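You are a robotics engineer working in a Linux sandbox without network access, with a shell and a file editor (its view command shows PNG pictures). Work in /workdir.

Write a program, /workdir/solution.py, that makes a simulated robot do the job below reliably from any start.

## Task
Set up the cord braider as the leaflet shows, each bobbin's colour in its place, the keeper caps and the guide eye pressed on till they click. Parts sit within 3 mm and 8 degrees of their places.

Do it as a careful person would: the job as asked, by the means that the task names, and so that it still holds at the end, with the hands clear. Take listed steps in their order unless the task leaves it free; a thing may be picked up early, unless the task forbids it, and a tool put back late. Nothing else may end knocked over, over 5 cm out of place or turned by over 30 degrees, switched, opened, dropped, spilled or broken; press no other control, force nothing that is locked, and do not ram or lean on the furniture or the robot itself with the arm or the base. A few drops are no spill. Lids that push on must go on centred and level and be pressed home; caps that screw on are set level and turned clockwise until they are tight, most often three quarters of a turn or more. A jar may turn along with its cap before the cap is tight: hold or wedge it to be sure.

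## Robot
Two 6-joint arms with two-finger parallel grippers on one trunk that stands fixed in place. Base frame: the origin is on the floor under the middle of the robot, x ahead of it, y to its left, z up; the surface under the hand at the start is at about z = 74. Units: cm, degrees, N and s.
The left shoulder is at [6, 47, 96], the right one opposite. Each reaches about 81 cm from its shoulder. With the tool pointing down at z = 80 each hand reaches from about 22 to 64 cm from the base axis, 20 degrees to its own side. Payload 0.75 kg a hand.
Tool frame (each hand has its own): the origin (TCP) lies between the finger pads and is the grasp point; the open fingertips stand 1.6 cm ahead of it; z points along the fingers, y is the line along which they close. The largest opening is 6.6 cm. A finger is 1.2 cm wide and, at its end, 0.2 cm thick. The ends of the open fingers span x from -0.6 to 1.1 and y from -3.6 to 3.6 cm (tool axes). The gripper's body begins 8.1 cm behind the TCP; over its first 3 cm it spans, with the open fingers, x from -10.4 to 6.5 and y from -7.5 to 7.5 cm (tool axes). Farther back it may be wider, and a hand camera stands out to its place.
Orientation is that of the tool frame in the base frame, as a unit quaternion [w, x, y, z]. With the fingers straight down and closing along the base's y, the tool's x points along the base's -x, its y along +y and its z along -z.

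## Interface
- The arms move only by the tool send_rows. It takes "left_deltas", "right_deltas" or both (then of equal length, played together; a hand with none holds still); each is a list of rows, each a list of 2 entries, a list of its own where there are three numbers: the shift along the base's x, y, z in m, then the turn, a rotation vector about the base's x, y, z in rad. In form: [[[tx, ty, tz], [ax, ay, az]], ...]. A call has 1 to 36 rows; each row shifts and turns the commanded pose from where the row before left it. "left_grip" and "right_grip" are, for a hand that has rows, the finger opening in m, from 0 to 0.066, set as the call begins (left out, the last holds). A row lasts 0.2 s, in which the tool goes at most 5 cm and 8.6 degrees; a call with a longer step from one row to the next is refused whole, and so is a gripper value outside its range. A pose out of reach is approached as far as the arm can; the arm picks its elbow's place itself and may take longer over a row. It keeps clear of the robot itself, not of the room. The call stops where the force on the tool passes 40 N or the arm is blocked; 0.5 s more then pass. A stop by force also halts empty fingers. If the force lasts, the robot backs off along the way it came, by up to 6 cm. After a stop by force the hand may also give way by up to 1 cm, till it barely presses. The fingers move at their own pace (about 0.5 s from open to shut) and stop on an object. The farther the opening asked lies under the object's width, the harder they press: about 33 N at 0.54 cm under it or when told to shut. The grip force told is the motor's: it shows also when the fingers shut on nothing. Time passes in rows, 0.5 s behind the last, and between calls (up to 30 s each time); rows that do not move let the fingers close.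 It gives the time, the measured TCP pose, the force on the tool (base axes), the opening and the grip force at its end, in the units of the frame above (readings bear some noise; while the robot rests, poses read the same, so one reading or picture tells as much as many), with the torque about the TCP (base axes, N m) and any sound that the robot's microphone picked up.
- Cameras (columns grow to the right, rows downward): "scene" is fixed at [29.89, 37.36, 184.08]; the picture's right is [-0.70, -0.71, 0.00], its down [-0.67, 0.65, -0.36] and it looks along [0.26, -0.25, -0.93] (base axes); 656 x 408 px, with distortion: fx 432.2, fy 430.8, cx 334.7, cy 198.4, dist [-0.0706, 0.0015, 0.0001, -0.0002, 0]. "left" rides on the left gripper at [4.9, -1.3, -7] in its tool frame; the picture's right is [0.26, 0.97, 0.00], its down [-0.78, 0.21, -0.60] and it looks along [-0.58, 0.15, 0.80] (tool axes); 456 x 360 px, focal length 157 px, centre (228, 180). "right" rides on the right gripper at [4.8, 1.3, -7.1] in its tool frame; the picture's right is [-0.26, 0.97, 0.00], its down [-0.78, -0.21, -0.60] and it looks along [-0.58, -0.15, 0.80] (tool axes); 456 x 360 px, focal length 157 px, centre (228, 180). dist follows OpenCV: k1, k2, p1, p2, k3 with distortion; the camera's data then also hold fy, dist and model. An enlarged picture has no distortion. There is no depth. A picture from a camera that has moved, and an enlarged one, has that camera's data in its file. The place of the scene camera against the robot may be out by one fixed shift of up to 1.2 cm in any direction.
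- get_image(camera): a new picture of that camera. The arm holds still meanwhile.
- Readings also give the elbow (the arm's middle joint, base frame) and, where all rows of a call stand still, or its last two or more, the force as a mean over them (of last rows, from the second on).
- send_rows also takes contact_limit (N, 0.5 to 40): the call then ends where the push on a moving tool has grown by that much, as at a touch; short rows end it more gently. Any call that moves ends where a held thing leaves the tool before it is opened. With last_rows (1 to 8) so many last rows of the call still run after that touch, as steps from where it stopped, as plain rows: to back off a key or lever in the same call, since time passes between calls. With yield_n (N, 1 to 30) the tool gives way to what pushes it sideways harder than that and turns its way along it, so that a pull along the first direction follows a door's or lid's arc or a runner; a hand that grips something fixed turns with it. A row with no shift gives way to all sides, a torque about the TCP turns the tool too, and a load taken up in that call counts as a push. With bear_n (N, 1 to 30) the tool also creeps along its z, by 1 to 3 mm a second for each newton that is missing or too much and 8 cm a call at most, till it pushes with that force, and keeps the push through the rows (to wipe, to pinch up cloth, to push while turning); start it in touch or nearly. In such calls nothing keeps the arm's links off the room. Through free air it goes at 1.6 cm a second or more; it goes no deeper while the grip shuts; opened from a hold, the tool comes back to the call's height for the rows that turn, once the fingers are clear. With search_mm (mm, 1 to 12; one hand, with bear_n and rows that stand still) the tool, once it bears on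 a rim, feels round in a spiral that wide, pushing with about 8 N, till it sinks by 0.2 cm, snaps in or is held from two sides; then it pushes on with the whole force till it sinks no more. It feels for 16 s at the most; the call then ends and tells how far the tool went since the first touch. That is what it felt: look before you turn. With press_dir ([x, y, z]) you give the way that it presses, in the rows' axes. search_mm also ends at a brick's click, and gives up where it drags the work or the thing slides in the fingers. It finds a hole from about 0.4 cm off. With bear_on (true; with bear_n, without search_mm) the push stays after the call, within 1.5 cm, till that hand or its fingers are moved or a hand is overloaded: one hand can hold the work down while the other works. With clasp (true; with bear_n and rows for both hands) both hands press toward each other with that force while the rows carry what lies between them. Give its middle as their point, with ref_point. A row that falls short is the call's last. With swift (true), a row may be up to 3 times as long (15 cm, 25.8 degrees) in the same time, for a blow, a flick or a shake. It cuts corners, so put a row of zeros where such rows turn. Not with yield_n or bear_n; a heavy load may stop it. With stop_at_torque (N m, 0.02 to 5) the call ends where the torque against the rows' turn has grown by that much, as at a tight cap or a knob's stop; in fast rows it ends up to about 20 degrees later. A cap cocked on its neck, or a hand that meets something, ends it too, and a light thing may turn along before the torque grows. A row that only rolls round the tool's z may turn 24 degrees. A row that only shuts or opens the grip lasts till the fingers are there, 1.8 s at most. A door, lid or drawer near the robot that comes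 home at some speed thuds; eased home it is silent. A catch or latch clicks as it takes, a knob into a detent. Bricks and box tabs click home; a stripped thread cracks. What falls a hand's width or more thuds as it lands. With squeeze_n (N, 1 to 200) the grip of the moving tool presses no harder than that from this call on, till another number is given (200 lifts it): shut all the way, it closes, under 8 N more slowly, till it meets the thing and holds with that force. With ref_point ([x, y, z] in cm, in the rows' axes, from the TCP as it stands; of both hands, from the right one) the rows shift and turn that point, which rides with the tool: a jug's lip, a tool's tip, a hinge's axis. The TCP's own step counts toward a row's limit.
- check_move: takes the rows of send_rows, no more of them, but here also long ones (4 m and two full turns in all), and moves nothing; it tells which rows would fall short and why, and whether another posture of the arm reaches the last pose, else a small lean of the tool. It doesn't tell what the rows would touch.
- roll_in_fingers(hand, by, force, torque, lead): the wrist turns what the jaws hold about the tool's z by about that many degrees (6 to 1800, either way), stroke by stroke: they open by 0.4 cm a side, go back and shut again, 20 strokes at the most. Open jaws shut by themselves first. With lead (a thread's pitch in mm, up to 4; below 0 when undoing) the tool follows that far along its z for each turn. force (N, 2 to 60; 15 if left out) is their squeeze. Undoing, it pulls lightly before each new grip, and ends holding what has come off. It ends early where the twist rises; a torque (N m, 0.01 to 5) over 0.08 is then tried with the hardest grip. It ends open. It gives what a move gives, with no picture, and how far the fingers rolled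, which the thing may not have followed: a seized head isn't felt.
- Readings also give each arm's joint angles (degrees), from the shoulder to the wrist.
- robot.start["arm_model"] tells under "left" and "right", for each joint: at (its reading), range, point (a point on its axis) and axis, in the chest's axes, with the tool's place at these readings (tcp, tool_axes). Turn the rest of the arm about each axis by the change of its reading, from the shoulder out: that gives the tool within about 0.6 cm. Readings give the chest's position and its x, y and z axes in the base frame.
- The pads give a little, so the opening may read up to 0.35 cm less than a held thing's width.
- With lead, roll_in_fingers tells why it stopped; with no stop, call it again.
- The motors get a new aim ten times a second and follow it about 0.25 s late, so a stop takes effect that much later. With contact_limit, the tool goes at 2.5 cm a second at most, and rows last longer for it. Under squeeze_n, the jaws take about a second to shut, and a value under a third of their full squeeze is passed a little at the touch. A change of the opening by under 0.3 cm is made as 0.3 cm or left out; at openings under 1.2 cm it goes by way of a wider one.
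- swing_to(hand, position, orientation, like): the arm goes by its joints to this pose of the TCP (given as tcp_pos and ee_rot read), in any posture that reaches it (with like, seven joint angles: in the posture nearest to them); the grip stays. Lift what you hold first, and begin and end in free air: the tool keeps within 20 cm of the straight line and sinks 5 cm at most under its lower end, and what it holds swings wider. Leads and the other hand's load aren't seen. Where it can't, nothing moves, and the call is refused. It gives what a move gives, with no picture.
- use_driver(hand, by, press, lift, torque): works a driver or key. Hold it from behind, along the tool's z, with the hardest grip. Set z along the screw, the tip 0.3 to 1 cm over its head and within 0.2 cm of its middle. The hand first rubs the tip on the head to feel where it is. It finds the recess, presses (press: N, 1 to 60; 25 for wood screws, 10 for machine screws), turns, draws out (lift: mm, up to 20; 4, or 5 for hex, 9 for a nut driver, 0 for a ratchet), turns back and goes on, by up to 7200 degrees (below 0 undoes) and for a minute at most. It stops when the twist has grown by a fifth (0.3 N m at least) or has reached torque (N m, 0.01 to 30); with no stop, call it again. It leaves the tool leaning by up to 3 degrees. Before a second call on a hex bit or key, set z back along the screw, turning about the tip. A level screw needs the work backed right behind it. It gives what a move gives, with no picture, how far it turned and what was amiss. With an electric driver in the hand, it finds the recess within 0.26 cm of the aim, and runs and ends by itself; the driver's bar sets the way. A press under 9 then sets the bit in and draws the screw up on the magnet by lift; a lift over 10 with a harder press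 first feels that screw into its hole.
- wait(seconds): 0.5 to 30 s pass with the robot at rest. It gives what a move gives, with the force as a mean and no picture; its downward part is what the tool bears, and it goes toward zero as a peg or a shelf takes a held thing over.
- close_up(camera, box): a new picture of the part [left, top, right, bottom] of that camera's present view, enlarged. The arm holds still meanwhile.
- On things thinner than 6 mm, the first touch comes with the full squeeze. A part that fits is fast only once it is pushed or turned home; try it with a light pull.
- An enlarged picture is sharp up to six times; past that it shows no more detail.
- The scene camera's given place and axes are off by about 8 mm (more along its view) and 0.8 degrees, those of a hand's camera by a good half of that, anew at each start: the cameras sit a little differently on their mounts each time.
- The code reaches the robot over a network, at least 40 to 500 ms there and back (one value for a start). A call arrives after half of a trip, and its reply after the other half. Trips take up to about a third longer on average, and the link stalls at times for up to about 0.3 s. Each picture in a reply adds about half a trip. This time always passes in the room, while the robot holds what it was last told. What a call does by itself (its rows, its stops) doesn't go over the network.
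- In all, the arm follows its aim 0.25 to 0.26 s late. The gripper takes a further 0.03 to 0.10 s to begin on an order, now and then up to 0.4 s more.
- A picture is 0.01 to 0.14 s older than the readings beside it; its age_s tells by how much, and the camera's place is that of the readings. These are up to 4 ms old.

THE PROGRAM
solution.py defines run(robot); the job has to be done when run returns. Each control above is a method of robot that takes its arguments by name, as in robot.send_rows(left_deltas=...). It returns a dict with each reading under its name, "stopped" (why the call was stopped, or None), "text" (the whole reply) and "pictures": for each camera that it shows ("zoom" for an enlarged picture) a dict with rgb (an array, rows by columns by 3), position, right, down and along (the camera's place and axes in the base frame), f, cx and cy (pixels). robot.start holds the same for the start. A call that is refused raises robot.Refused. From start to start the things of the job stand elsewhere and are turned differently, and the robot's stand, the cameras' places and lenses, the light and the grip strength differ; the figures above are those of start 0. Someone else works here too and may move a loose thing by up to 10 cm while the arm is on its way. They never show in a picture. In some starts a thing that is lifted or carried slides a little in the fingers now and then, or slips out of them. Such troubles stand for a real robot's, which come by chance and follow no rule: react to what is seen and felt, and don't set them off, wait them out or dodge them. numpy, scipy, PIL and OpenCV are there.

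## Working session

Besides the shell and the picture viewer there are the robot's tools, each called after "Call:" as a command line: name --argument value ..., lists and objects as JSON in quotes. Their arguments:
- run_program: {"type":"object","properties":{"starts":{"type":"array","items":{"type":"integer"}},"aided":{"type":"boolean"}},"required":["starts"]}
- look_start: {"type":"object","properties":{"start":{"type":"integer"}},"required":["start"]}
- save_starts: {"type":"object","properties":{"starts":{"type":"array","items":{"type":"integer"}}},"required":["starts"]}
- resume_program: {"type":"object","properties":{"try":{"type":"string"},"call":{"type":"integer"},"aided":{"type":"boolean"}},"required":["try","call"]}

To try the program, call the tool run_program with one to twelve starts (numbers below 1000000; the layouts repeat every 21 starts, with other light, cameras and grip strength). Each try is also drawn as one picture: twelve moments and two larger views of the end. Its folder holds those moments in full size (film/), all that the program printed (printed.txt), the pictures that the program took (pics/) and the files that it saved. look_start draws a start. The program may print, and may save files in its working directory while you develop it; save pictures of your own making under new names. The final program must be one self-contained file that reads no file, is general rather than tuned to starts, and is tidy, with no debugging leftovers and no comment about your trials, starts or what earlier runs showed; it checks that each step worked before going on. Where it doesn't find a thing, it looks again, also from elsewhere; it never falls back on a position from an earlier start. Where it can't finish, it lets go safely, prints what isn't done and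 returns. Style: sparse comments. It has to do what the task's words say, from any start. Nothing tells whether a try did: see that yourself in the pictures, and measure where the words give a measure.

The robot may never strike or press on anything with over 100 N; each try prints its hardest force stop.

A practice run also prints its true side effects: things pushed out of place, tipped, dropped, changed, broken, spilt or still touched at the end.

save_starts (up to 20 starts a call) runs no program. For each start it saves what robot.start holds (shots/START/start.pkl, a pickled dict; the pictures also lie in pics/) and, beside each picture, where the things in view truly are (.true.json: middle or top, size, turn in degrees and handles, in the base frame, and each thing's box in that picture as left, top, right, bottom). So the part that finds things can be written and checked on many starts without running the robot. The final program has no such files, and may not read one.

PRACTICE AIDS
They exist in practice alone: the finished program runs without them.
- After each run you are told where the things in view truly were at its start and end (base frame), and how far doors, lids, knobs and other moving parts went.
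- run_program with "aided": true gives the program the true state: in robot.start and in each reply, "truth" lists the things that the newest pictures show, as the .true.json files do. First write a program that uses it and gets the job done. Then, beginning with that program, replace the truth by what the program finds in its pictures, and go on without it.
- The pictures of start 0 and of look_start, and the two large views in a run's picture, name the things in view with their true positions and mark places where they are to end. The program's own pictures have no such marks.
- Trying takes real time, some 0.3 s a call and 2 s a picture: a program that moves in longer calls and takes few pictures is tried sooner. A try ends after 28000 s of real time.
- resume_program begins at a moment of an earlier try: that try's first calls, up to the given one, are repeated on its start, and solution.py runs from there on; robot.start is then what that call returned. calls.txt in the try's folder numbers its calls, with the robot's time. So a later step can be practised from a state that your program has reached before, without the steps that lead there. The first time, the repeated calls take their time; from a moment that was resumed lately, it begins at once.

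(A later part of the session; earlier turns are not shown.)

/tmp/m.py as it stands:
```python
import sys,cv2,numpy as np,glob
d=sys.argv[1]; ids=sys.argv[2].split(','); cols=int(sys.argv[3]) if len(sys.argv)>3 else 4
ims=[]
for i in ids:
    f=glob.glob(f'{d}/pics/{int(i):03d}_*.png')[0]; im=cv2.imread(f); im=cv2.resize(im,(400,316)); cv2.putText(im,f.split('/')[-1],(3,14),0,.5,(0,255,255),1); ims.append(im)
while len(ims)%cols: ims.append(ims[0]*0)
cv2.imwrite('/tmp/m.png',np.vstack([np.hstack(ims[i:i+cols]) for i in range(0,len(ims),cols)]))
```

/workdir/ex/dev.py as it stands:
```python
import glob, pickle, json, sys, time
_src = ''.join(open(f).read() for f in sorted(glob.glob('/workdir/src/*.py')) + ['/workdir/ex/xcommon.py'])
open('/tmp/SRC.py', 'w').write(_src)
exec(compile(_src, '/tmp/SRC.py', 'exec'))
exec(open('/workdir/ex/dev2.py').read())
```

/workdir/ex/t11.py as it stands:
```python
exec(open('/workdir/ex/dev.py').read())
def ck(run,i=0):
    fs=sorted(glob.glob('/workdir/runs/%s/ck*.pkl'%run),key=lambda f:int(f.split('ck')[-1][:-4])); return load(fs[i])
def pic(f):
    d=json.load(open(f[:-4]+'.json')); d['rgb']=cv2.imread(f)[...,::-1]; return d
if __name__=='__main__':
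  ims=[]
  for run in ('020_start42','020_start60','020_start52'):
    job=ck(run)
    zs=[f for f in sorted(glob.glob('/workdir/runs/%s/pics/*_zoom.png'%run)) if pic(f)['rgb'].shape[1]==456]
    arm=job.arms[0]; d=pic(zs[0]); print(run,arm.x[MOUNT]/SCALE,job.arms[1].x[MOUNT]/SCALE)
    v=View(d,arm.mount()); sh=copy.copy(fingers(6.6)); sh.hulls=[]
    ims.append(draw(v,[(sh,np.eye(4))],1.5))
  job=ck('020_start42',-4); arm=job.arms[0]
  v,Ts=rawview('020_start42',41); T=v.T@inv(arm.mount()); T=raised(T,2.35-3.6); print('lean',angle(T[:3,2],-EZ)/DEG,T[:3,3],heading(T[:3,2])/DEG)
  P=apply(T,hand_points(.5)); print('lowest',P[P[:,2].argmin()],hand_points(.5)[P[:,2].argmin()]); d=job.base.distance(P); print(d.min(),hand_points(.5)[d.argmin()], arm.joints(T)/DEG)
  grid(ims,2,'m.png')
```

View /tmp/m.png

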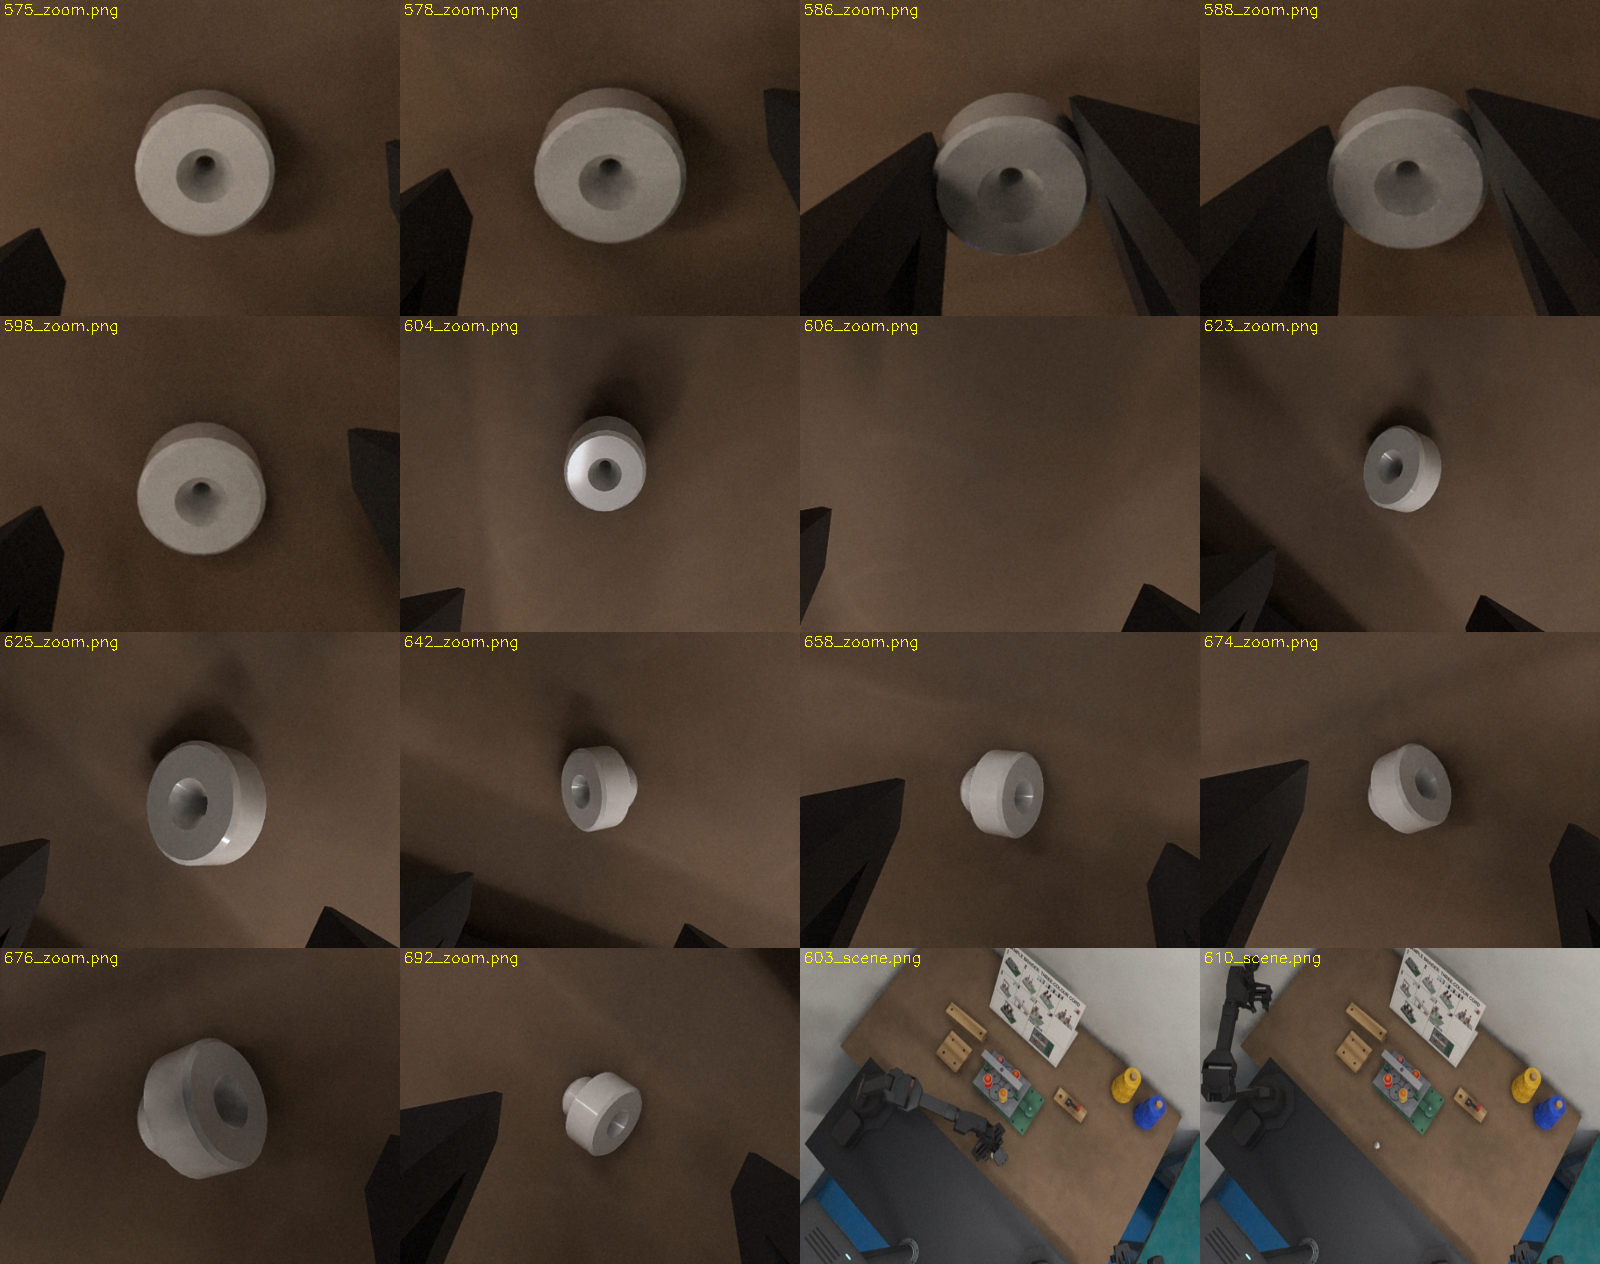

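```bash
cd /workdir && awk '$2>1060 && $2<1330' runs/035_start229/calls.txt | cut -c1-150 | paste - - - - | head -40; ls runs/035_start229/pics | grep png | awk -F_ '$1>=520 && $1<=680' | tr '\n' ' '; cat src/d_view.py
```

```text
461 1062.8 s send_rows	462 1064.1 s send_rows	463 1065.9 s send_rows	464 1067.3 s send_rows
465 1069.1 s send_rows	466 1071.2 s send_rows	467 1072.6 s send_rows	468 1074.9 s send_rows
469 1078.1 s send_rows	470 1078.2 s close_up	471 1078.6 s close_up	472 1089.0 s send_rows
473 1090.2 s send_rows	474 1095.0 s send_rows	475 1095.2 s get_image	476 1095.3 s close_up
477 1098.8 s send_rows	478 1098.9 s close_up	479 1102.0 s send_rows	480 1103.6 s send_rows
481 1103.7 s close_up	482 1106.5 s send_rows	483 1107.9 s send_rows	484 1110.3 s send_rows
485 1110.5 s close_up	486 1119.2 s send_rows	487 1119.3 s close_up	488 1119.6 s close_up
489 1119.9 s close_up	490 1125.0 s send_rows	491 1126.4 s send_rows	492 1128.2 s send_rows
493 1129.7 s send_rows	494 1131.5 s send_rows	495 1134.5 s send_rows	496 1134.6 s close_up
497 1134.9 s close_up	498 1135.2 s close_up	499 1140.4 s send_rows	500 1142.5 s send_rows
501 1143.9 s send_rows	502 1145.1 s send_rows	503 1146.9 s send_rows	504 1148.2 s send_rows
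505 1149.4 s send_rows	506 1150.7 s send_rows	507 1151.9 s send_rows	508 1153.1 s send_rows
509 1154.3 s send_rows	510 1155.8 s send_rows	511 1157.2 s send_rows	512 1158.9 s send_rows
513 1160.3 s send_rows	514 1161.5 s send_rows	515 1162.8 s send_rows	516 1164.1 s send_rows
517 1165.3 s send_rows	518 1166.6 s send_rows	519 1167.8 s send_rows	520 1169.2 s send_rows
521 1172.0 s send_rows	522 1172.2 s close_up	523 1193.2 s send_rows	524 1200.1 s send_rows
525 1200.2 s get_image	526 1200.4 s close_up	527 1203.9 s send_rows	528 1204.1 s close_up
529 1207.0 s send_rows	530 1208.4 s send_rows	531 1208.5 s close_up	532 1211.3 s send_rows
533 1212.8 s send_rows	534 1215.8 s send_rows	535 1215.9 s close_up	536 1224.9 s send_rows
537 1225.1 s close_up	538 1229.5 s send_rows	539 1231.1 s send_rows	540 1232.5 s send_rows
541 1233.8 s send_rows	542 1235.0 s send_rows	543 1236.4 s send_rows	544 1238.0 s send_rows
545 1239.3 s send_rows	546 1240.7 s send_rows	547 1242.2 s send_rows	548 1245.0 s send_rows
549 1245.1 s close_up	550 1246.4 s send_rows	551 1250.7 s send_rows	552 1250.8 s get_image
553 1251.0 s close_up	554 1254.4 s send_rows	555 1254.5 s close_up	556 1257.4 s send_rows
557 1257.5 s close_up	558 1260.3 s send_rows	559 1261.7 s send_rows	560 1264.0 s send_rows
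561 1264.1 s close_up	562 1269.0 s send_rows	563 1270.6 s send_rows	564 1275.1 s send_rows
565 1276.0 s swing_to	566 1276.8 s swing_to	567 1276.9 s get_image	568 1277.1 s get_image
569 1277.7 s close_up	570 1278.2 s close_up	571 1278.5 s close_up	572 1278.9 s close_up
573 1279.3 s close_up	574 1279.7 s close_up	575 1280.1 s close_up	576 1291.7 s send_rows
577 1291.9 s get_image	578 1292.3 s close_up	579 1292.6 s close_up	580 1297.9 s send_rows
581 1306.1 s send_rows	582 1306.2 s get_image	583 1306.7 s close_up	584 1307.1 s close_up
585 1307.6 s close_up	586 1307.9 s close_up	587 1308.2 s close_up	588 1308.5 s close_up
589 1314.5 s send_rows	590 1318.8 s send_rows	591 1318.9 s get_image	592 1319.3 s close_up
593 1319.6 s close_up	594 1319.9 s close_up	595 1320.2 s close_up	596 1322.5 s send_rows
523_zoom.png 525_zoom.png 526_zoom.png 527_zoom.png 534_zoom.png 535_zoom.png 536_zoom.png 561_zoom.png 564_scene.png 565_zoom.png 567_zoom.png 570_zoom.png 574_zoom.png 576_zoom.png 588_zoom.png 591_scene.png 592_zoom.png 594_zoom.png 596_zoom.png 600_zoom.png 606_scene.png 607_scene.png 608_zoom.png 609_zoom.png 610_zoom.png 611_zoom.png 612_zoom.png 613_zoom.png 614_zoom.png 616_right.png 617_zoom.png 618_zoom.png 621_left.png 622_zoom.png 623_zoom.png 624_zoom.png 625_zoom.png 626_zoom.png 627_zoom.png 630_right.png 631_zoom.png 632_zoom.png 633_zoom.png 634_zoom.png 638_left.png 639_zoom.png 640_zoom.png 641_zoom.png 642_zoom.png 643_zoom.png 644_zoom.png 648_right.png 649_zoom.png 650_zoom.png 651_zoom.png 652_zoom.png 653_zoom.png 654_zoom.png 657_left.png 658_zoom.png 659_zoom.png 660_zoom.png 661_zoom.png 664_left.png 665_zoom.png 666_zoom.png 667_zoom.png 668_zoom.png 669_zoom.png 670_zoom.png 671_zoom.png 674_left.png 675_zoom.png 676_zoom.png 677_zoom.png 678_zoom.png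 679_zoom.png 680_zoom.png # ---------------------------------------------------------------- pictures

class View:
    """A picture with its camera pose T; blockers are (shape, pose in the camera frame) pairs."""

    def __init__(self, picture, T=None, blockers=()):
        self.rgb = np.asarray(picture["rgb"], np.float32)
        self.f = np.array([picture["f"], picture.get("fy", picture["f"])])
        self.centre = np.array([picture["cx"], picture["cy"]]) - 0.5
        self.k = picture["dist"][:2] if "dist" in picture else (0, 0)
        self.size = np.array(self.rgb.shape[1::-1])
        self.T = camera_pose(picture) if T is None else T
        self.blockers = list(blockers)
        c = np.log(self.rgb[::4, ::4].reshape(-1, 3) + 3)
        brown = np.all((c[:, :2] - c[:, 1:] > 0.08) & (c[:, :2] - c[:, 1:] < 0.42), axis=1)
        self.table = np.median(c[brown] if brown.any() else c, axis=0)
        self.tone = cv2.GaussianBlur(self.rgb, (0, 0), 0.7)
        self.tone += 0.6 * np.median(self.rgb[::2, ::2]) + 10
        np.log(self.tone, out=self.tone)

    def local(self, X):
        return (np.asarray(X, float) - self.T[:3, 3]) @ self.T[:3, :3]

    def project(self, X):
        C = self.local(X)
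        n = C[..., :2] / np.maximum(C[..., 2:], 0.3)
        r2 = np.minimum((n * n).sum(-1, keepdims=True), 2.0)
        return n * (1 + self.k[0] * r2 + self.k[1] * r2 * r2) * self.f + self.centre

    def ray(self, u):
        n = m = (np.asarray(u, float) - self.centre) / self.f
        for _ in range(6):
            r2 = (n * n).sum(-1, keepdims=True)
            n = m / (1 + self.k[0] * r2 + self.k[1] * r2 * r2)
        return unit(np.concatenate([n, np.ones_like(n[..., :1])], -1) @ self.T[:3, :3].T)

    def on_level(self, u, z):
        d = self.ray(u)
        return self.T[:3, 3] + d * (z - self.T[2, 3]) / np.minimum(d[..., 2:], -1e-3)

    def scale(self, T):
        """Pixels to the centimetre at the origin of T."""
        return self.f[0] / max(self.local(T[:3, 3])[2], 0.5 * norm(self.local(T[:3, 3])))

    def inside(self, u, margin=2):
        return np.all((u >= margin) & (u <= self.size - 1 - margin), axis=-1)

    def shows(self, X, others=()):
        C = self.local(X)
        seen = self.inside(self.project(X)) & (C[:, 2] > 1)
        skin = 2.5 / self.f[0]
        for shape, T in self.blockers + [(s, inv(self.T) @ P) for s, P in others]:
            back = inv(T)
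            seen[seen] = ~shape.hides(back[:3, 3], apply(back, C[seen]), -skin * norm(T[:3, 3]))
        return seen

    def crop(self, X, margin):
        u, part_view = self.project(X), copy.copy(self)
        lo = np.clip(u.min(0) - margin, 0, self.size - 8).astype(int)
        hi = np.clip(u.max(0) + margin, lo + 8, self.size).astype(int)
        part_view.rgb, part_view.tone = (image[lo[1]:hi[1], lo[0]:hi[0]] for image in (self.rgb, self.tone))
        part_view.centre, part_view.size = self.centre - lo, hi - lo
        return part_view

    def cover(self, items, grow):
        """A mask of what the blockers and the (shape, pose) items cover, widened by grow pixels."""
        mask = np.zeros(self.size[::-1], np.uint8)
        for shape, T in [(shape, self.T @ P) for shape, P in self.blockers] + items:
            for corners in shape.corners:
                if self.local(apply(T, corners))[:, 2].max() > 1:
                    cv2.fillConvexPoly(mask, cv2.convexHull(self.project(apply(T, corners)).astype(np.int32)), 1)
        return cv2.dilate(mask, np.ones((2 * grow + 1,) * 2, np.uint8))

    def tints(self, u):
        """The tint at each of a two-dimensional array of pixels; none outside the picture."""
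        rgb, known = sample(self.rgb, u), TINTS[:, 1:] * [1, 1, 0.25]
        c = (np.log(rgb + 3) - self.table) @ [[1, 0, 1 / 12], [-1, 1, 1 / 12], [0, -1, 1 / 12]]
        nearest = (c @ known.T - 0.5 * norm(known) ** 2).argmax(-1)
        return TINTS[nearest, 0].astype(int) * (self.inside(u) & rgb.any(-1))

    def outline(self, shape, T, others=()):
        """World points, pixels, picture normals and contrast signs of the visible edges."""
        rows = shape.edges(apply(inv(T), self.T[:3, 3]))
        rows = rows[self.shows(apply(T, rows[:, :3]), others)]
        X = apply(T, rows[:, :3])
        u = self.project(X)
        t = unit(self.project(X + 0.01 * rows[:, 3:6] @ T[:3, :3].T) - u)
        return X, u, np.c_[-t[:, 1], t[:, 0]], rows[:, 6]

    def steps(self, u, n, sign, reach):
        """Offsets and strengths of the colour steps along each normal."""
        s = np.arange(-reach - 2, reach + 3)
        line = u[:, None] + s[None, :, None] * n[:, None]
        side = 1.5 * np.c_[-n[:, 1], n[:, 0]][:, None]
        a, b, c = (sample(self.tone, line + k * side) for k in (-1, 0, 1))
        mean = (a + b + c) / 3
        g = (mean[:, 2:] - mean[:, :-2]) / 2
        m = norm(g) * (g.sum(-1) * sign[:, None] >= 0)
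        lo, mid, hi = m[:, :-2], m[:, 1:-1], m[:, 2:]
        peak = (mid > lo) & (mid >= hi) & (mid > 0.012) & (norm(a - c)[:, 2:-2] / 3 < 0.6 * mid + 0.005)
        shift = np.clip(0.5 * (hi - lo) / np.maximum(2 * mid - lo - hi, 1e-6), -0.5, 0.5)
        return s[2:-2] + shift, peak * mid ** 2 / (mid ** 2 + 0.04 ** 2)


def camera_pose(picture):
    axes = np.array([picture["right"], picture["down"], picture["along"]], float).T
    return pose(picture["position"], rot(rotvec(axes)))


def sample(image, u):
    u = np.asarray(u, np.float32)
    return cv2.remap(image, u[..., 0], u[..., 1], cv2.INTER_LINEAR, borderMode=cv2.BORDER_REPLICATE)


class Fit:
    """A fitted pose, the share of its visible edges that were found, their count, and how firmly they hold it."""

    def __init__(self, T, share=0.0, count=0, info=np.zeros((6, 6)), pull=np.zeros(6)):
        self.T, self.share, self.count, self.info, self.pull = T, share, count, info, pull


def edge_terms(shape, T, view, reach, others=()):
    X, u, n, sign = view.outline(shape, T, others)
    if len(X) == 0:
        return np.zeros((0, 6)), np.zeros((0, 2 * reach + 1)), np.zeros((0, 2 * reach + 1))
    G = np.stack([((view.project(X + 0.01 * e) - u) * n).sum(1) * 100 for e in np.eye(3)], 1)
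    return (np.c_[G, np.cross(X - T[:3, 3], G)], *view.steps(u, n, sign, reach))


def refine(shape, T, views, sigma, reach=6, others=(), prior=None):
    """Pulls the shape's edges onto those in the views; sigma is the covariance about the prior."""
    prior = T if prior is None else prior
    stiff = np.linalg.inv(sigma)
    for span in (reach, max(3, reach // 2), 3):
        J, where, strength = map(np.vstack, zip(*[edge_terms(shape, T, v, span, others) for v in views]))
        if len(J) < 8:
            return Fit(T)
        d, pull = np.zeros(6), offset(prior, T)
        for width in np.geomspace(span / 2, 0.6, 6):
            w = strength * np.exp(-0.5 * ((where - (J @ d)[:, None]) / width) ** 2)
            w /= w.sum(1, keepdims=True) + 0.25
            info = J.T @ (J * w.sum(1)[:, None])
            d = np.linalg.solve(info + stiff, J.T @ (w * where).sum(1) + stiff @ pull)
        T = nudged(T, d)
    found = (strength * (np.abs(where - (J @ d)[:, None]) < 1.3)).max(1)
    return Fit(T, float(np.minimum(found / 0.35, 1).mean()), len(J), info, stiff @ offset(T, prior))


def slide(shape, T, view, reach, others=(), keep=3):
    """The best places for the shape when slid across the picture by up to reach pixels: (score, its point, pixel)."""
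    X, u, n, sign = view.outline(shape, T, others)
    if len(X) < 8:
        return []
    pick = np.linspace(0, len(X) - 1, min(len(X), 160)).astype(int)
    u, n, sign = u[pick], n[pick], sign[pick]
    step = max(1.5, reach / 22)
    tone = cv2.GaussianBlur(view.tone, (0, 0), 0.6 * step)
    gx, gy = (cv2.Sobel(tone, cv2.CV_32F, *o, scale=step / 8) for o in ((1, 0), (0, 1)))
    s = np.arange(-round(reach / step), round(reach / step) + 1) * step
    shifts = np.stack(np.meshgrid(s, s), -1).reshape(-1, 2)
    at = u[:, None] + shifts
    ax, ay = sample(gx, at), sample(gy, at)
    nx, ny = n.astype(np.float32).T[:, :, None, None]
    across, along = ax * nx + ay * ny, ay * nx - ax * ny
    m = np.maximum(norm(across) - 1.5 * norm(along), 0) * (across.sum(-1) * sign[:, None] >= 0) * view.inside(at)
    score = (m / (m + 0.05)).mean(0).reshape(len(s), len(s)).astype(np.float32)
    peaks = np.flatnonzero(score >= cv2.dilate(score, np.ones((5, 5))))
    peaks = peaks[np.argsort(-score.flat[peaks])[:keep]]
    return [(score.flat[i], apply(inv(T), X.mean(0)), view.project(X.mean(0)) + shifts[i]) for i in peaks]


def locate(shape, guesses, view, sigma, reach, others=(), tries=3):
    """Finds the shape within reach pixels of where one of the guessed poses puts it."""
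    guesses = np.reshape(guesses, (-1, 4, 4))
    found = [(*s, T) for T in guesses for s in slide(shape, T, view, reach, others)]
    fits = [Fit(guesses[0])]
    for _, point, pixel, T in sorted(found, key=lambda s: -s[0])[:tries]:
        for _ in range(2):
            X = apply(T, point)
            G = (view.project(X + 0.01 * np.eye(3)) - view.project(X)).T * 100 @ lever(X - T[:3, 3])[:3]
            T = nudged(T, sigma @ G.T @ np.linalg.solve(G @ sigma @ G.T + np.eye(2), pixel - view.project(X)))
        fits.append(refine(shape, T, [view], sigma, int(np.clip(reach / 4, 4, 10)), others))
    return max(fits, key=lambda f: f.share * min(f.count, 60))
```

```bash
cd /workdir && python /tmp/m.py runs/035_start229 561,565,567,570,574,576,588,592,594,596,600,607,616,617,621,630
```

```text
(no output)
```

View /tmp/m.png

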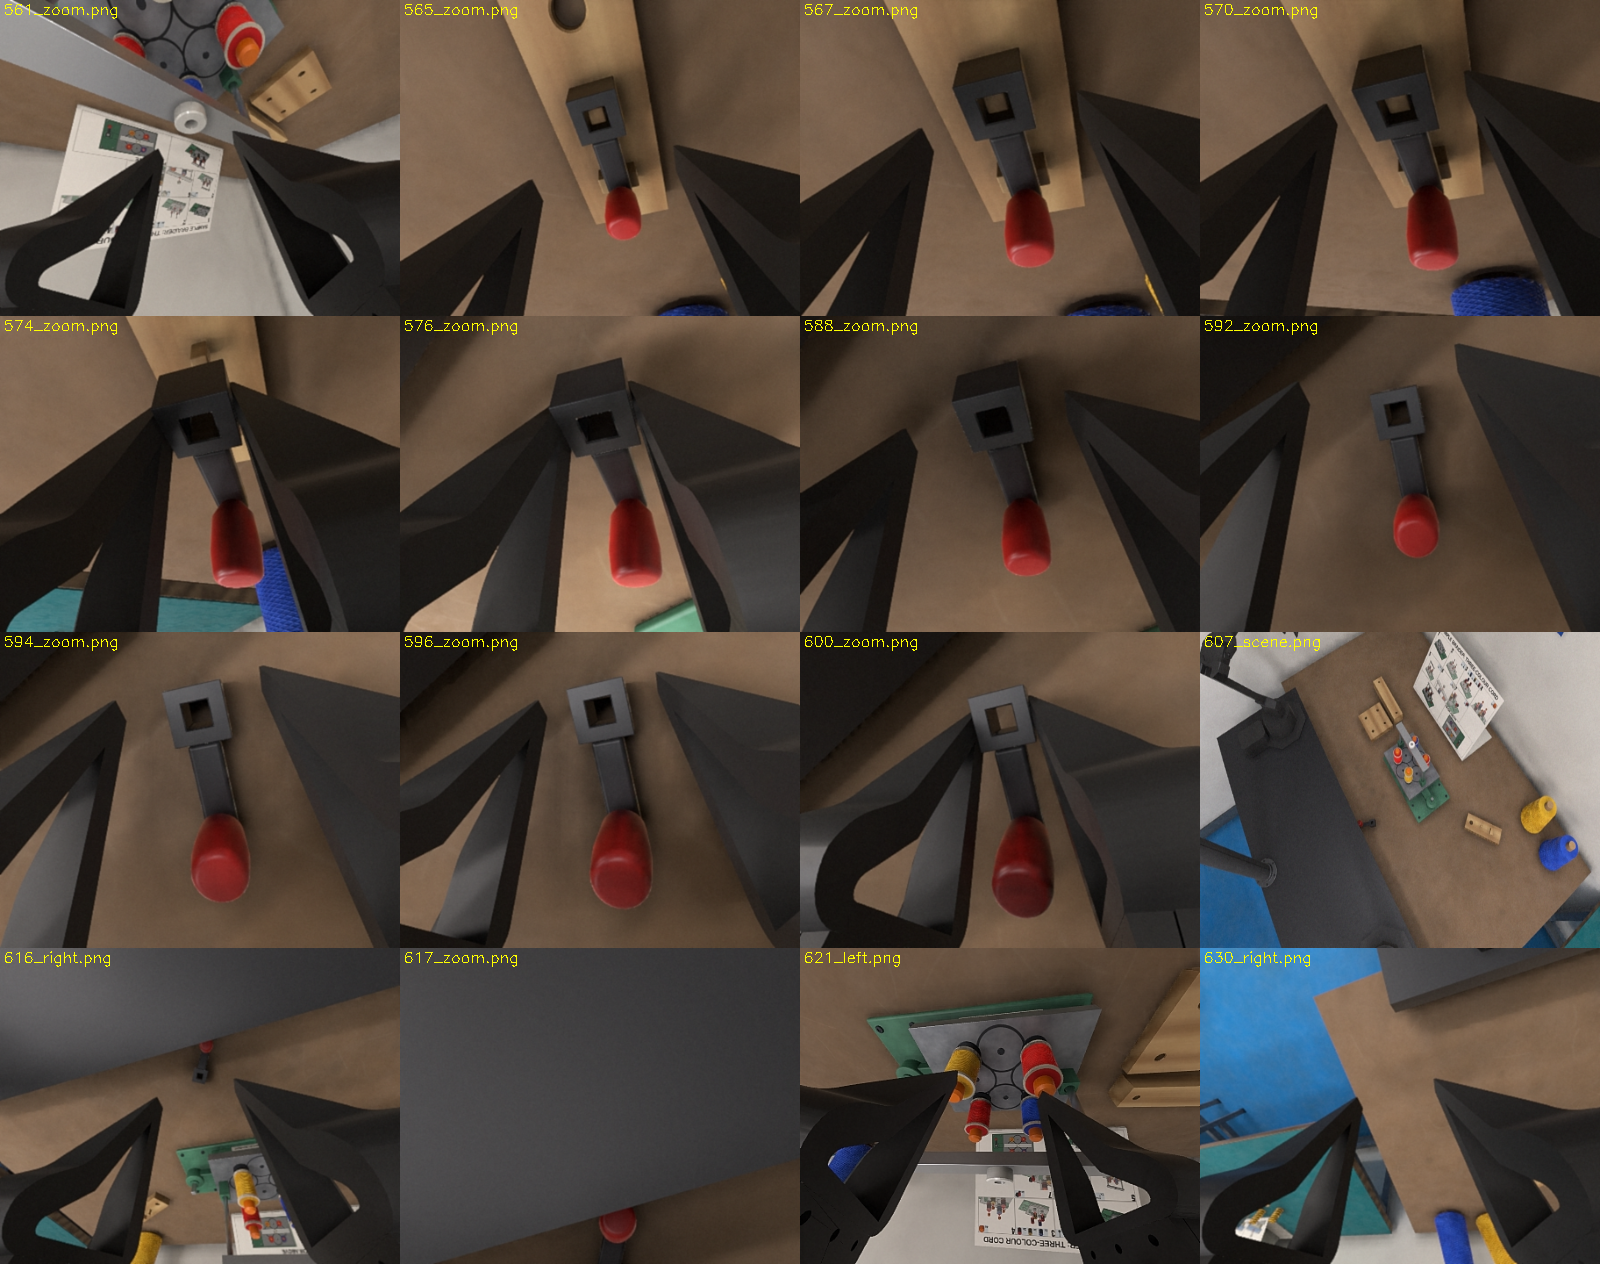

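```bash
cd /workdir && ls runs | wc -l; for d in runs/0[12]* runs/03*; do if [ -f $d/printed.txt ]; then sort -u $d/printed.txt | grep -i "slipped\|Stopped" | sed "s#^#$(basename $d) #"; fi; done | cut -c1-150; cat ex/mode_resume190.py; cat ex/mode_drop.py; cat ex/sub.py; nproc; free -g
```

```text
139
010_start12 {'stopped': None, 'text': "left hand would fall short: row 2 (row 2: the arm would meet the robot's body; short by 9.3 cm and 0.0 degrees;
010_start12 {'stopped': None, 'text': 'every row is in reach', 'every row is in reach': '', 'truth': [{'name': 'bobbin carrier', 'centre': [30.5, 26.2
012_start15     raise Trouble(reply["stopped"] or "the %s hand fell short" % self.name)
012_start15   TEXT ['stopped in row 5 (left hand): the held thing left the tool; the commanded pose is now the measured one']
012_start15 <run_path>.Trouble: stopped in row 5 (left hand): the held thing left the tool; the commanded pose is now the measured one
013_start15     raise Trouble(reply["stopped"] or "the %s hand fell short" % self.name)
013_start15   TEXT ['stopped in row 9 (left hand): the held thing left the tool; the commanded pose is now the measured one']
013_start15 <run_path>.Trouble: stopped in row 9 (left hand): the held thing left the tool; the commanded pose is now the measured one
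017_start15 Stopped: no hand can bring the guide arch to its place. Not done: guide arch, guide eye, crank.
018_start15 TROUBLE the guide arch slipped out of the fingers t 1055.4
020_start42 Stopped: the keeper cap has been moved. Not done: carrier, carrier, blue bobbin, red bobbin, red bobbin, gold bobbin, keeper cap, keeper c
020_start54 Stopped: the keeper cap has been moved. Not done: carrier, carrier, carrier, carrier, blue bobbin, red bobbin, red bobbin, gold bobbin, ke
020_start60 TROUBLE the red bobbin slipped out of the fingers t 586.4
021_start63 Stopped: no hand can bring the guide arch to its place. Not done: guide arch, guide eye, crank.
021_start72 Stopped: no hand can bring the guide arch to its place. Not done: guide arch, guide eye, crank.
021_start72 TROUBLE stopped in row 18 (left hand): the arm was blocked (hand on the other arm); the commanded pose is now the measured one t 1304.3
021_start75 Stopped: the right hand fell short. Not done: crank.
021_start75 TROUBLE stopped in row 9 (right hand): the force on the tool passed its limit at 40 N (the readings are from after the stop); the commande
021_start77 Stopped: stopped in row 2 (left hand): the force on the tool passed its limit at 46 N (the readings are from after the stop); the commande
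021_start77 TROUBLE stopped in row 4 (left hand): the force on the tool passed its limit at 40 N (the readings are from after the stop); the commanded
021_start77 TROUBLE stopped in row 4 (left hand): the force on the tool passed its limit at 41 N (the readings are from after the stop); the commanded
021_start77 TROUBLE stopped in row 6 (left hand): the force on the tool passed its limit at 40 N (the readings are from after the stop); the commanded
023_start64 Stopped: no hand can bring the guide eye to its place. Not done: guide eye, crank.
023_start84 TROUBLE stopped in row 6 (left hand): the force on the tool passed its limit at 40 N (the readings are from after the stop); the commanded
023_start96 Stopped: the crank is not where it was. Not done: crank.
024_start90 Stopped: no hand can bring the guide eye to its place. Not done: guide eye, crank.
025_start111 Stopped: no hand can bring the guide eye to its place. Not done: guide eye, crank.
026_start130 Stopped: the arch does not show. Not done: guide eye, crank.
026_start135 TROUBLE the carrier slipped out of the fingers t 130.0
029_start190 Setback: the crank slipped out of the fingers.
029_start190 Stopped: the crank is not to be found. Not done: crank.
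029_start209 Stopped: the base does not show. Not done: everything.
033_start900 Setback: the guide arch slipped out of the fingers.
035_start221 Setback: the carrier slipped out of the fingers.
035_start225 Stopped: the guide eye is not where it was. Not done: guide eye, crank.
035_start228 Setback: the carrier slipped out of the fingers.
035_start229 Setback: the crank slipped out of the fingers.
035_start229 Stopped: the crank is not to be found. Not done: crank.
def dev_run(robot):
    first = pickle.load(open('/workdir/shots/1/start.pkl', 'rb'))
    start = dict(robot.start); start['arm_model'] = first['arm_model']
    start['pictures'] = {c: robot.get_image(camera=c)['pictures'][c] for c in ('scene', 'left', 'right')}
    class R:
        def __getattr__(self, k): return start if k == 'start' else getattr(robot, k)
    job = Job(R())
    job.clear_hands()
    for a in job.arms: a.anchor()
    job.find_base(); job.steps = leaflet_steps(job.base.T)
    for g in sum(job.steps[:-1], []):
        t = copy.copy(g); job.things.append(t); job.fitted[g] = t
    job.strays = [CRANK]
    print(job.finish())
def checkpoint(job): pass
def dev_run(robot):
    seed = int(os.getcwd().split('start')[-1]); rng = np.random.default_rng(seed)
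    class J(Job):
        dropped = set() if seed % 3 == 0 else {ARCH}
        def open_steps(self):
            if self.steps and len(self.steps[1]) > 1:
                self.steps[1], self.steps[2] = self.steps[1][2:3], self.steps[2][2:3]
            steps = super().open_steps()
            return [s for s in ([g for g in step if g.kind is not CARRIER or g is self.steps[0][2]] for step in steps) if s]
        def lift(self, arm):
            kind = arm.held.kind
            if kind not in self.dropped:
                self.dropped.add(kind); h = rng.uniform(0.4, 1.0) * (arm.held.sunk + 2.5)
                arm.creep(raised(arm.tool(), h)); note('DROP', kind.name, h); arm.grip(arm.opening)
                raise Lost('the %s was let fall for practice' % kind.name)
            super().lift(arm)
    print(J(robot).finish())
def sub(f,a,b,n=1):
    s=open('/workdir/src/'+f).read(); assert s.count(a)>=1,(f,a); assert n==0 or s.count(a)==n,(f,a,s.count(a)); open('/workdir/src/'+f,'w').write(s.replace(a,b))
2
               total        used        free      shared  buff/cache   available
Mem:               3           0           3           0           0           3
Swap:              0           0           0
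```

```bash
cd /workdir && cp -r src ex/src_ctx9 && cat ex/sim.py | head -70; cat ex/t36.py | head -60; ls runs/03[0-3]* -d; ls runs/033_start900 | grep ck | head -30
```

```text
# offline check of the planning: python ex/sim.py starts...
exec(open('/workdir/ex/dev.py').read())
bases=pickle.load(open('/workdir/ex/bases.pkl','rb')); bases[5]=(49,13,0); bases[15]=(49.5,8.7,0)
LINE=[]
def note(*a):
    if a[0] in ('left','right'): LINE.append('%s:%s%s'%(a[0][0].upper(),a[1].split()[-1][:4],'' if a[4][2]>76.5 else '>tbl'))
    elif str(a[0]).startswith('cost'): LINE.append('|'+a[0][5:-2])
    elif a[0] in ('rake',' shove'): LINE.append(str(a))
    elif a[0]=='TROUBLE': LINE.append('\n  TROUBLE %s\n'%a[1])
def checkpoint(job): pass
_take=Handler.take; _leave=Handler.leave
def info(job,arm,T,place):
    q=arm.joints(T[None]); c=job.costs(arm,T[None],arm.opening,place,job.things)[0]
    if c>6 or place.kind in (CAP,EYE) and place.sunk and angle(T[:3,2],-EZ)>35*DEG: LINE.append('[%.0f: at %.0f,%.0f lean %.0f elbow %.0f clear %.1f]'%(c,*place.T[:2,3],angle(T[:3,2],-EZ)/DEG,q[0,2]/DEG,room(arm,q,arm.opening,job.things+[place,job.stand()])[0]))
def take(self,arm,thing,k,g): arm.opening=thing.kind.opening[g]; LINE.append("o%.1f"%arm.opening if arm.opening<4 else ""); info(self,arm,thing.T@thing.kind.turns[k]@thing.kind.grasps[g],thing); _take(self,arm,thing,k,g)
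def leave(self,arm,place,goal): info(self,arm,goal,place); return _leave(self,arm,place,goal)
Handler.take=take; Handler.leave=leave
def state(*a): pass
def send(self,path,gap=None):
    self.q=np.array(path[-1]); self.aim=self.q.copy()
    if not np.isfinite(path).all(): print('NAN')
    if gap is not None: self.gap=gap or WIDTH[0]-.1
Arm.send=send; WIDTH=[0]
def creep(self,T,learn=0): self.send(self.line(T))
Arm.creep=creep
class Sim(Job):
    def take(self,arm,thing,k,g): WIDTH[0]=thing.kind.width[g]; super().take(arm,thing,k,g)
    def sight(self,arm,thing,T,doubt): return T
    def sight_base(self,*a): return True
    def sight_held(self,*a): return True
    def moved(self): return []
    def check(self): pass
    def press(self,*a): self.link.clicks+=1
    def take_stock(self): self.clear_hands()
    def sight_legs(self,*a): pass
    def look_at(self,*a):
        r=super().look_at(*a)
        if r is None: LINE.append('NO-OBSERVER')
        return r
PATIENCE=3
class Rb: pass
for s in map(int,sys.argv[1:]):
    t0=time.time(); LINE.clear(); r=Rb(); r.start=pickle.load(open(f'/workdir/shots/{s}/start.pkl','rb')); job=Sim(r)
    B=pose((*bases[s][:2],DECK)); job.base=Thing(BASE,B); truth={}
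    for f in glob.glob(f'/workdir/shots/{s}/pics/*.true.json'):
        for t in json.load(open(f))['things']: truth[t['name'],*t['centre']]=t
    job.things=[job.base,Thing(LEAFLET,pose((B[0,3]+21,B[1,3]-4.5,TABLE),rot(EY*25*DEG)))]+from_truth(truth.values())
    if not any(t.kind is CARRIER_HOLDER for t in job.things): job.things.append(part(CARRIER_HOLDER,pose((B[0,3]-9,B[1,3]+26,TABLE),rot(EZ*np.pi/2))))
    job.steps=leaflet_steps(B); miss=[k.name for k in missing(job.things)]
    res=job.finish()
    if res: LINE.append(str([(t.kind.name,t.T[:2,3].round()) for t in job.things if t.kind and t not in job.fitted.values()]))
    print(s,B[:2,3],miss or '','%.0fs'%(time.time()-t0),res or 'OK',' '.join(LINE),flush=True)
__name__='x'; exec(open('/workdir/ex/t11.py').read())
rng=np.random.default_rng(1)
for run in ('027_start162','027_start148','028_start176','028_start180'):
    job=ck(run,-2); job.strays=set(); crank=[t for t in job.things if t.kind is CRANK][0]; home=crank.T.copy(); out=[]; t0=time.time()
    for n in range(6):
        while True:
            T=pose(np.r_[home[:2,3]+rng.normal(0,5,2),TABLE])@turn(rng.uniform(0,6.3)*EZ)@CRANK.rests[1+n%2]
            if job.vacant(part(CRANK,T),[t for t in job.things if t is not crank]): break
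        crank.T,crank.sunk=T,0
        c,_,m=job.route(crank,job.steps[-1][0]); out.append((round(c),len(m)) if np.isfinite(c) else tuple(T[:2,3].round()))
    print(run,out,'%.0fs'%(time.time()-t0))
    t=job.table(crank,[t for t in job.things if t is not crank]); print('  last pick cost',t.min())
runs/031_start190
runs/032_start171
runs/032_start189
runs/032_start190
runs/032_start209
runs/032_start900
runs/032_start901
runs/032_start907
runs/032_start908
runs/032_start912
runs/032_start918
runs/033_start189
runs/033_start190
runs/033_start209
runs/033_start900
runs/033_start901
runs/033_start908
runs/033_start912
runs/033_start918
```

```bash
cd /workdir && python /tmp/m.py runs/035_start229 608,609,610,611,612,613,614,618 && python - <<'E'
import cv2
im=cv2.imread('/workdir/runs/035_start229/pics/607_scene.png'); print(im.shape)
E
```

```text
(408, 656, 3)
```

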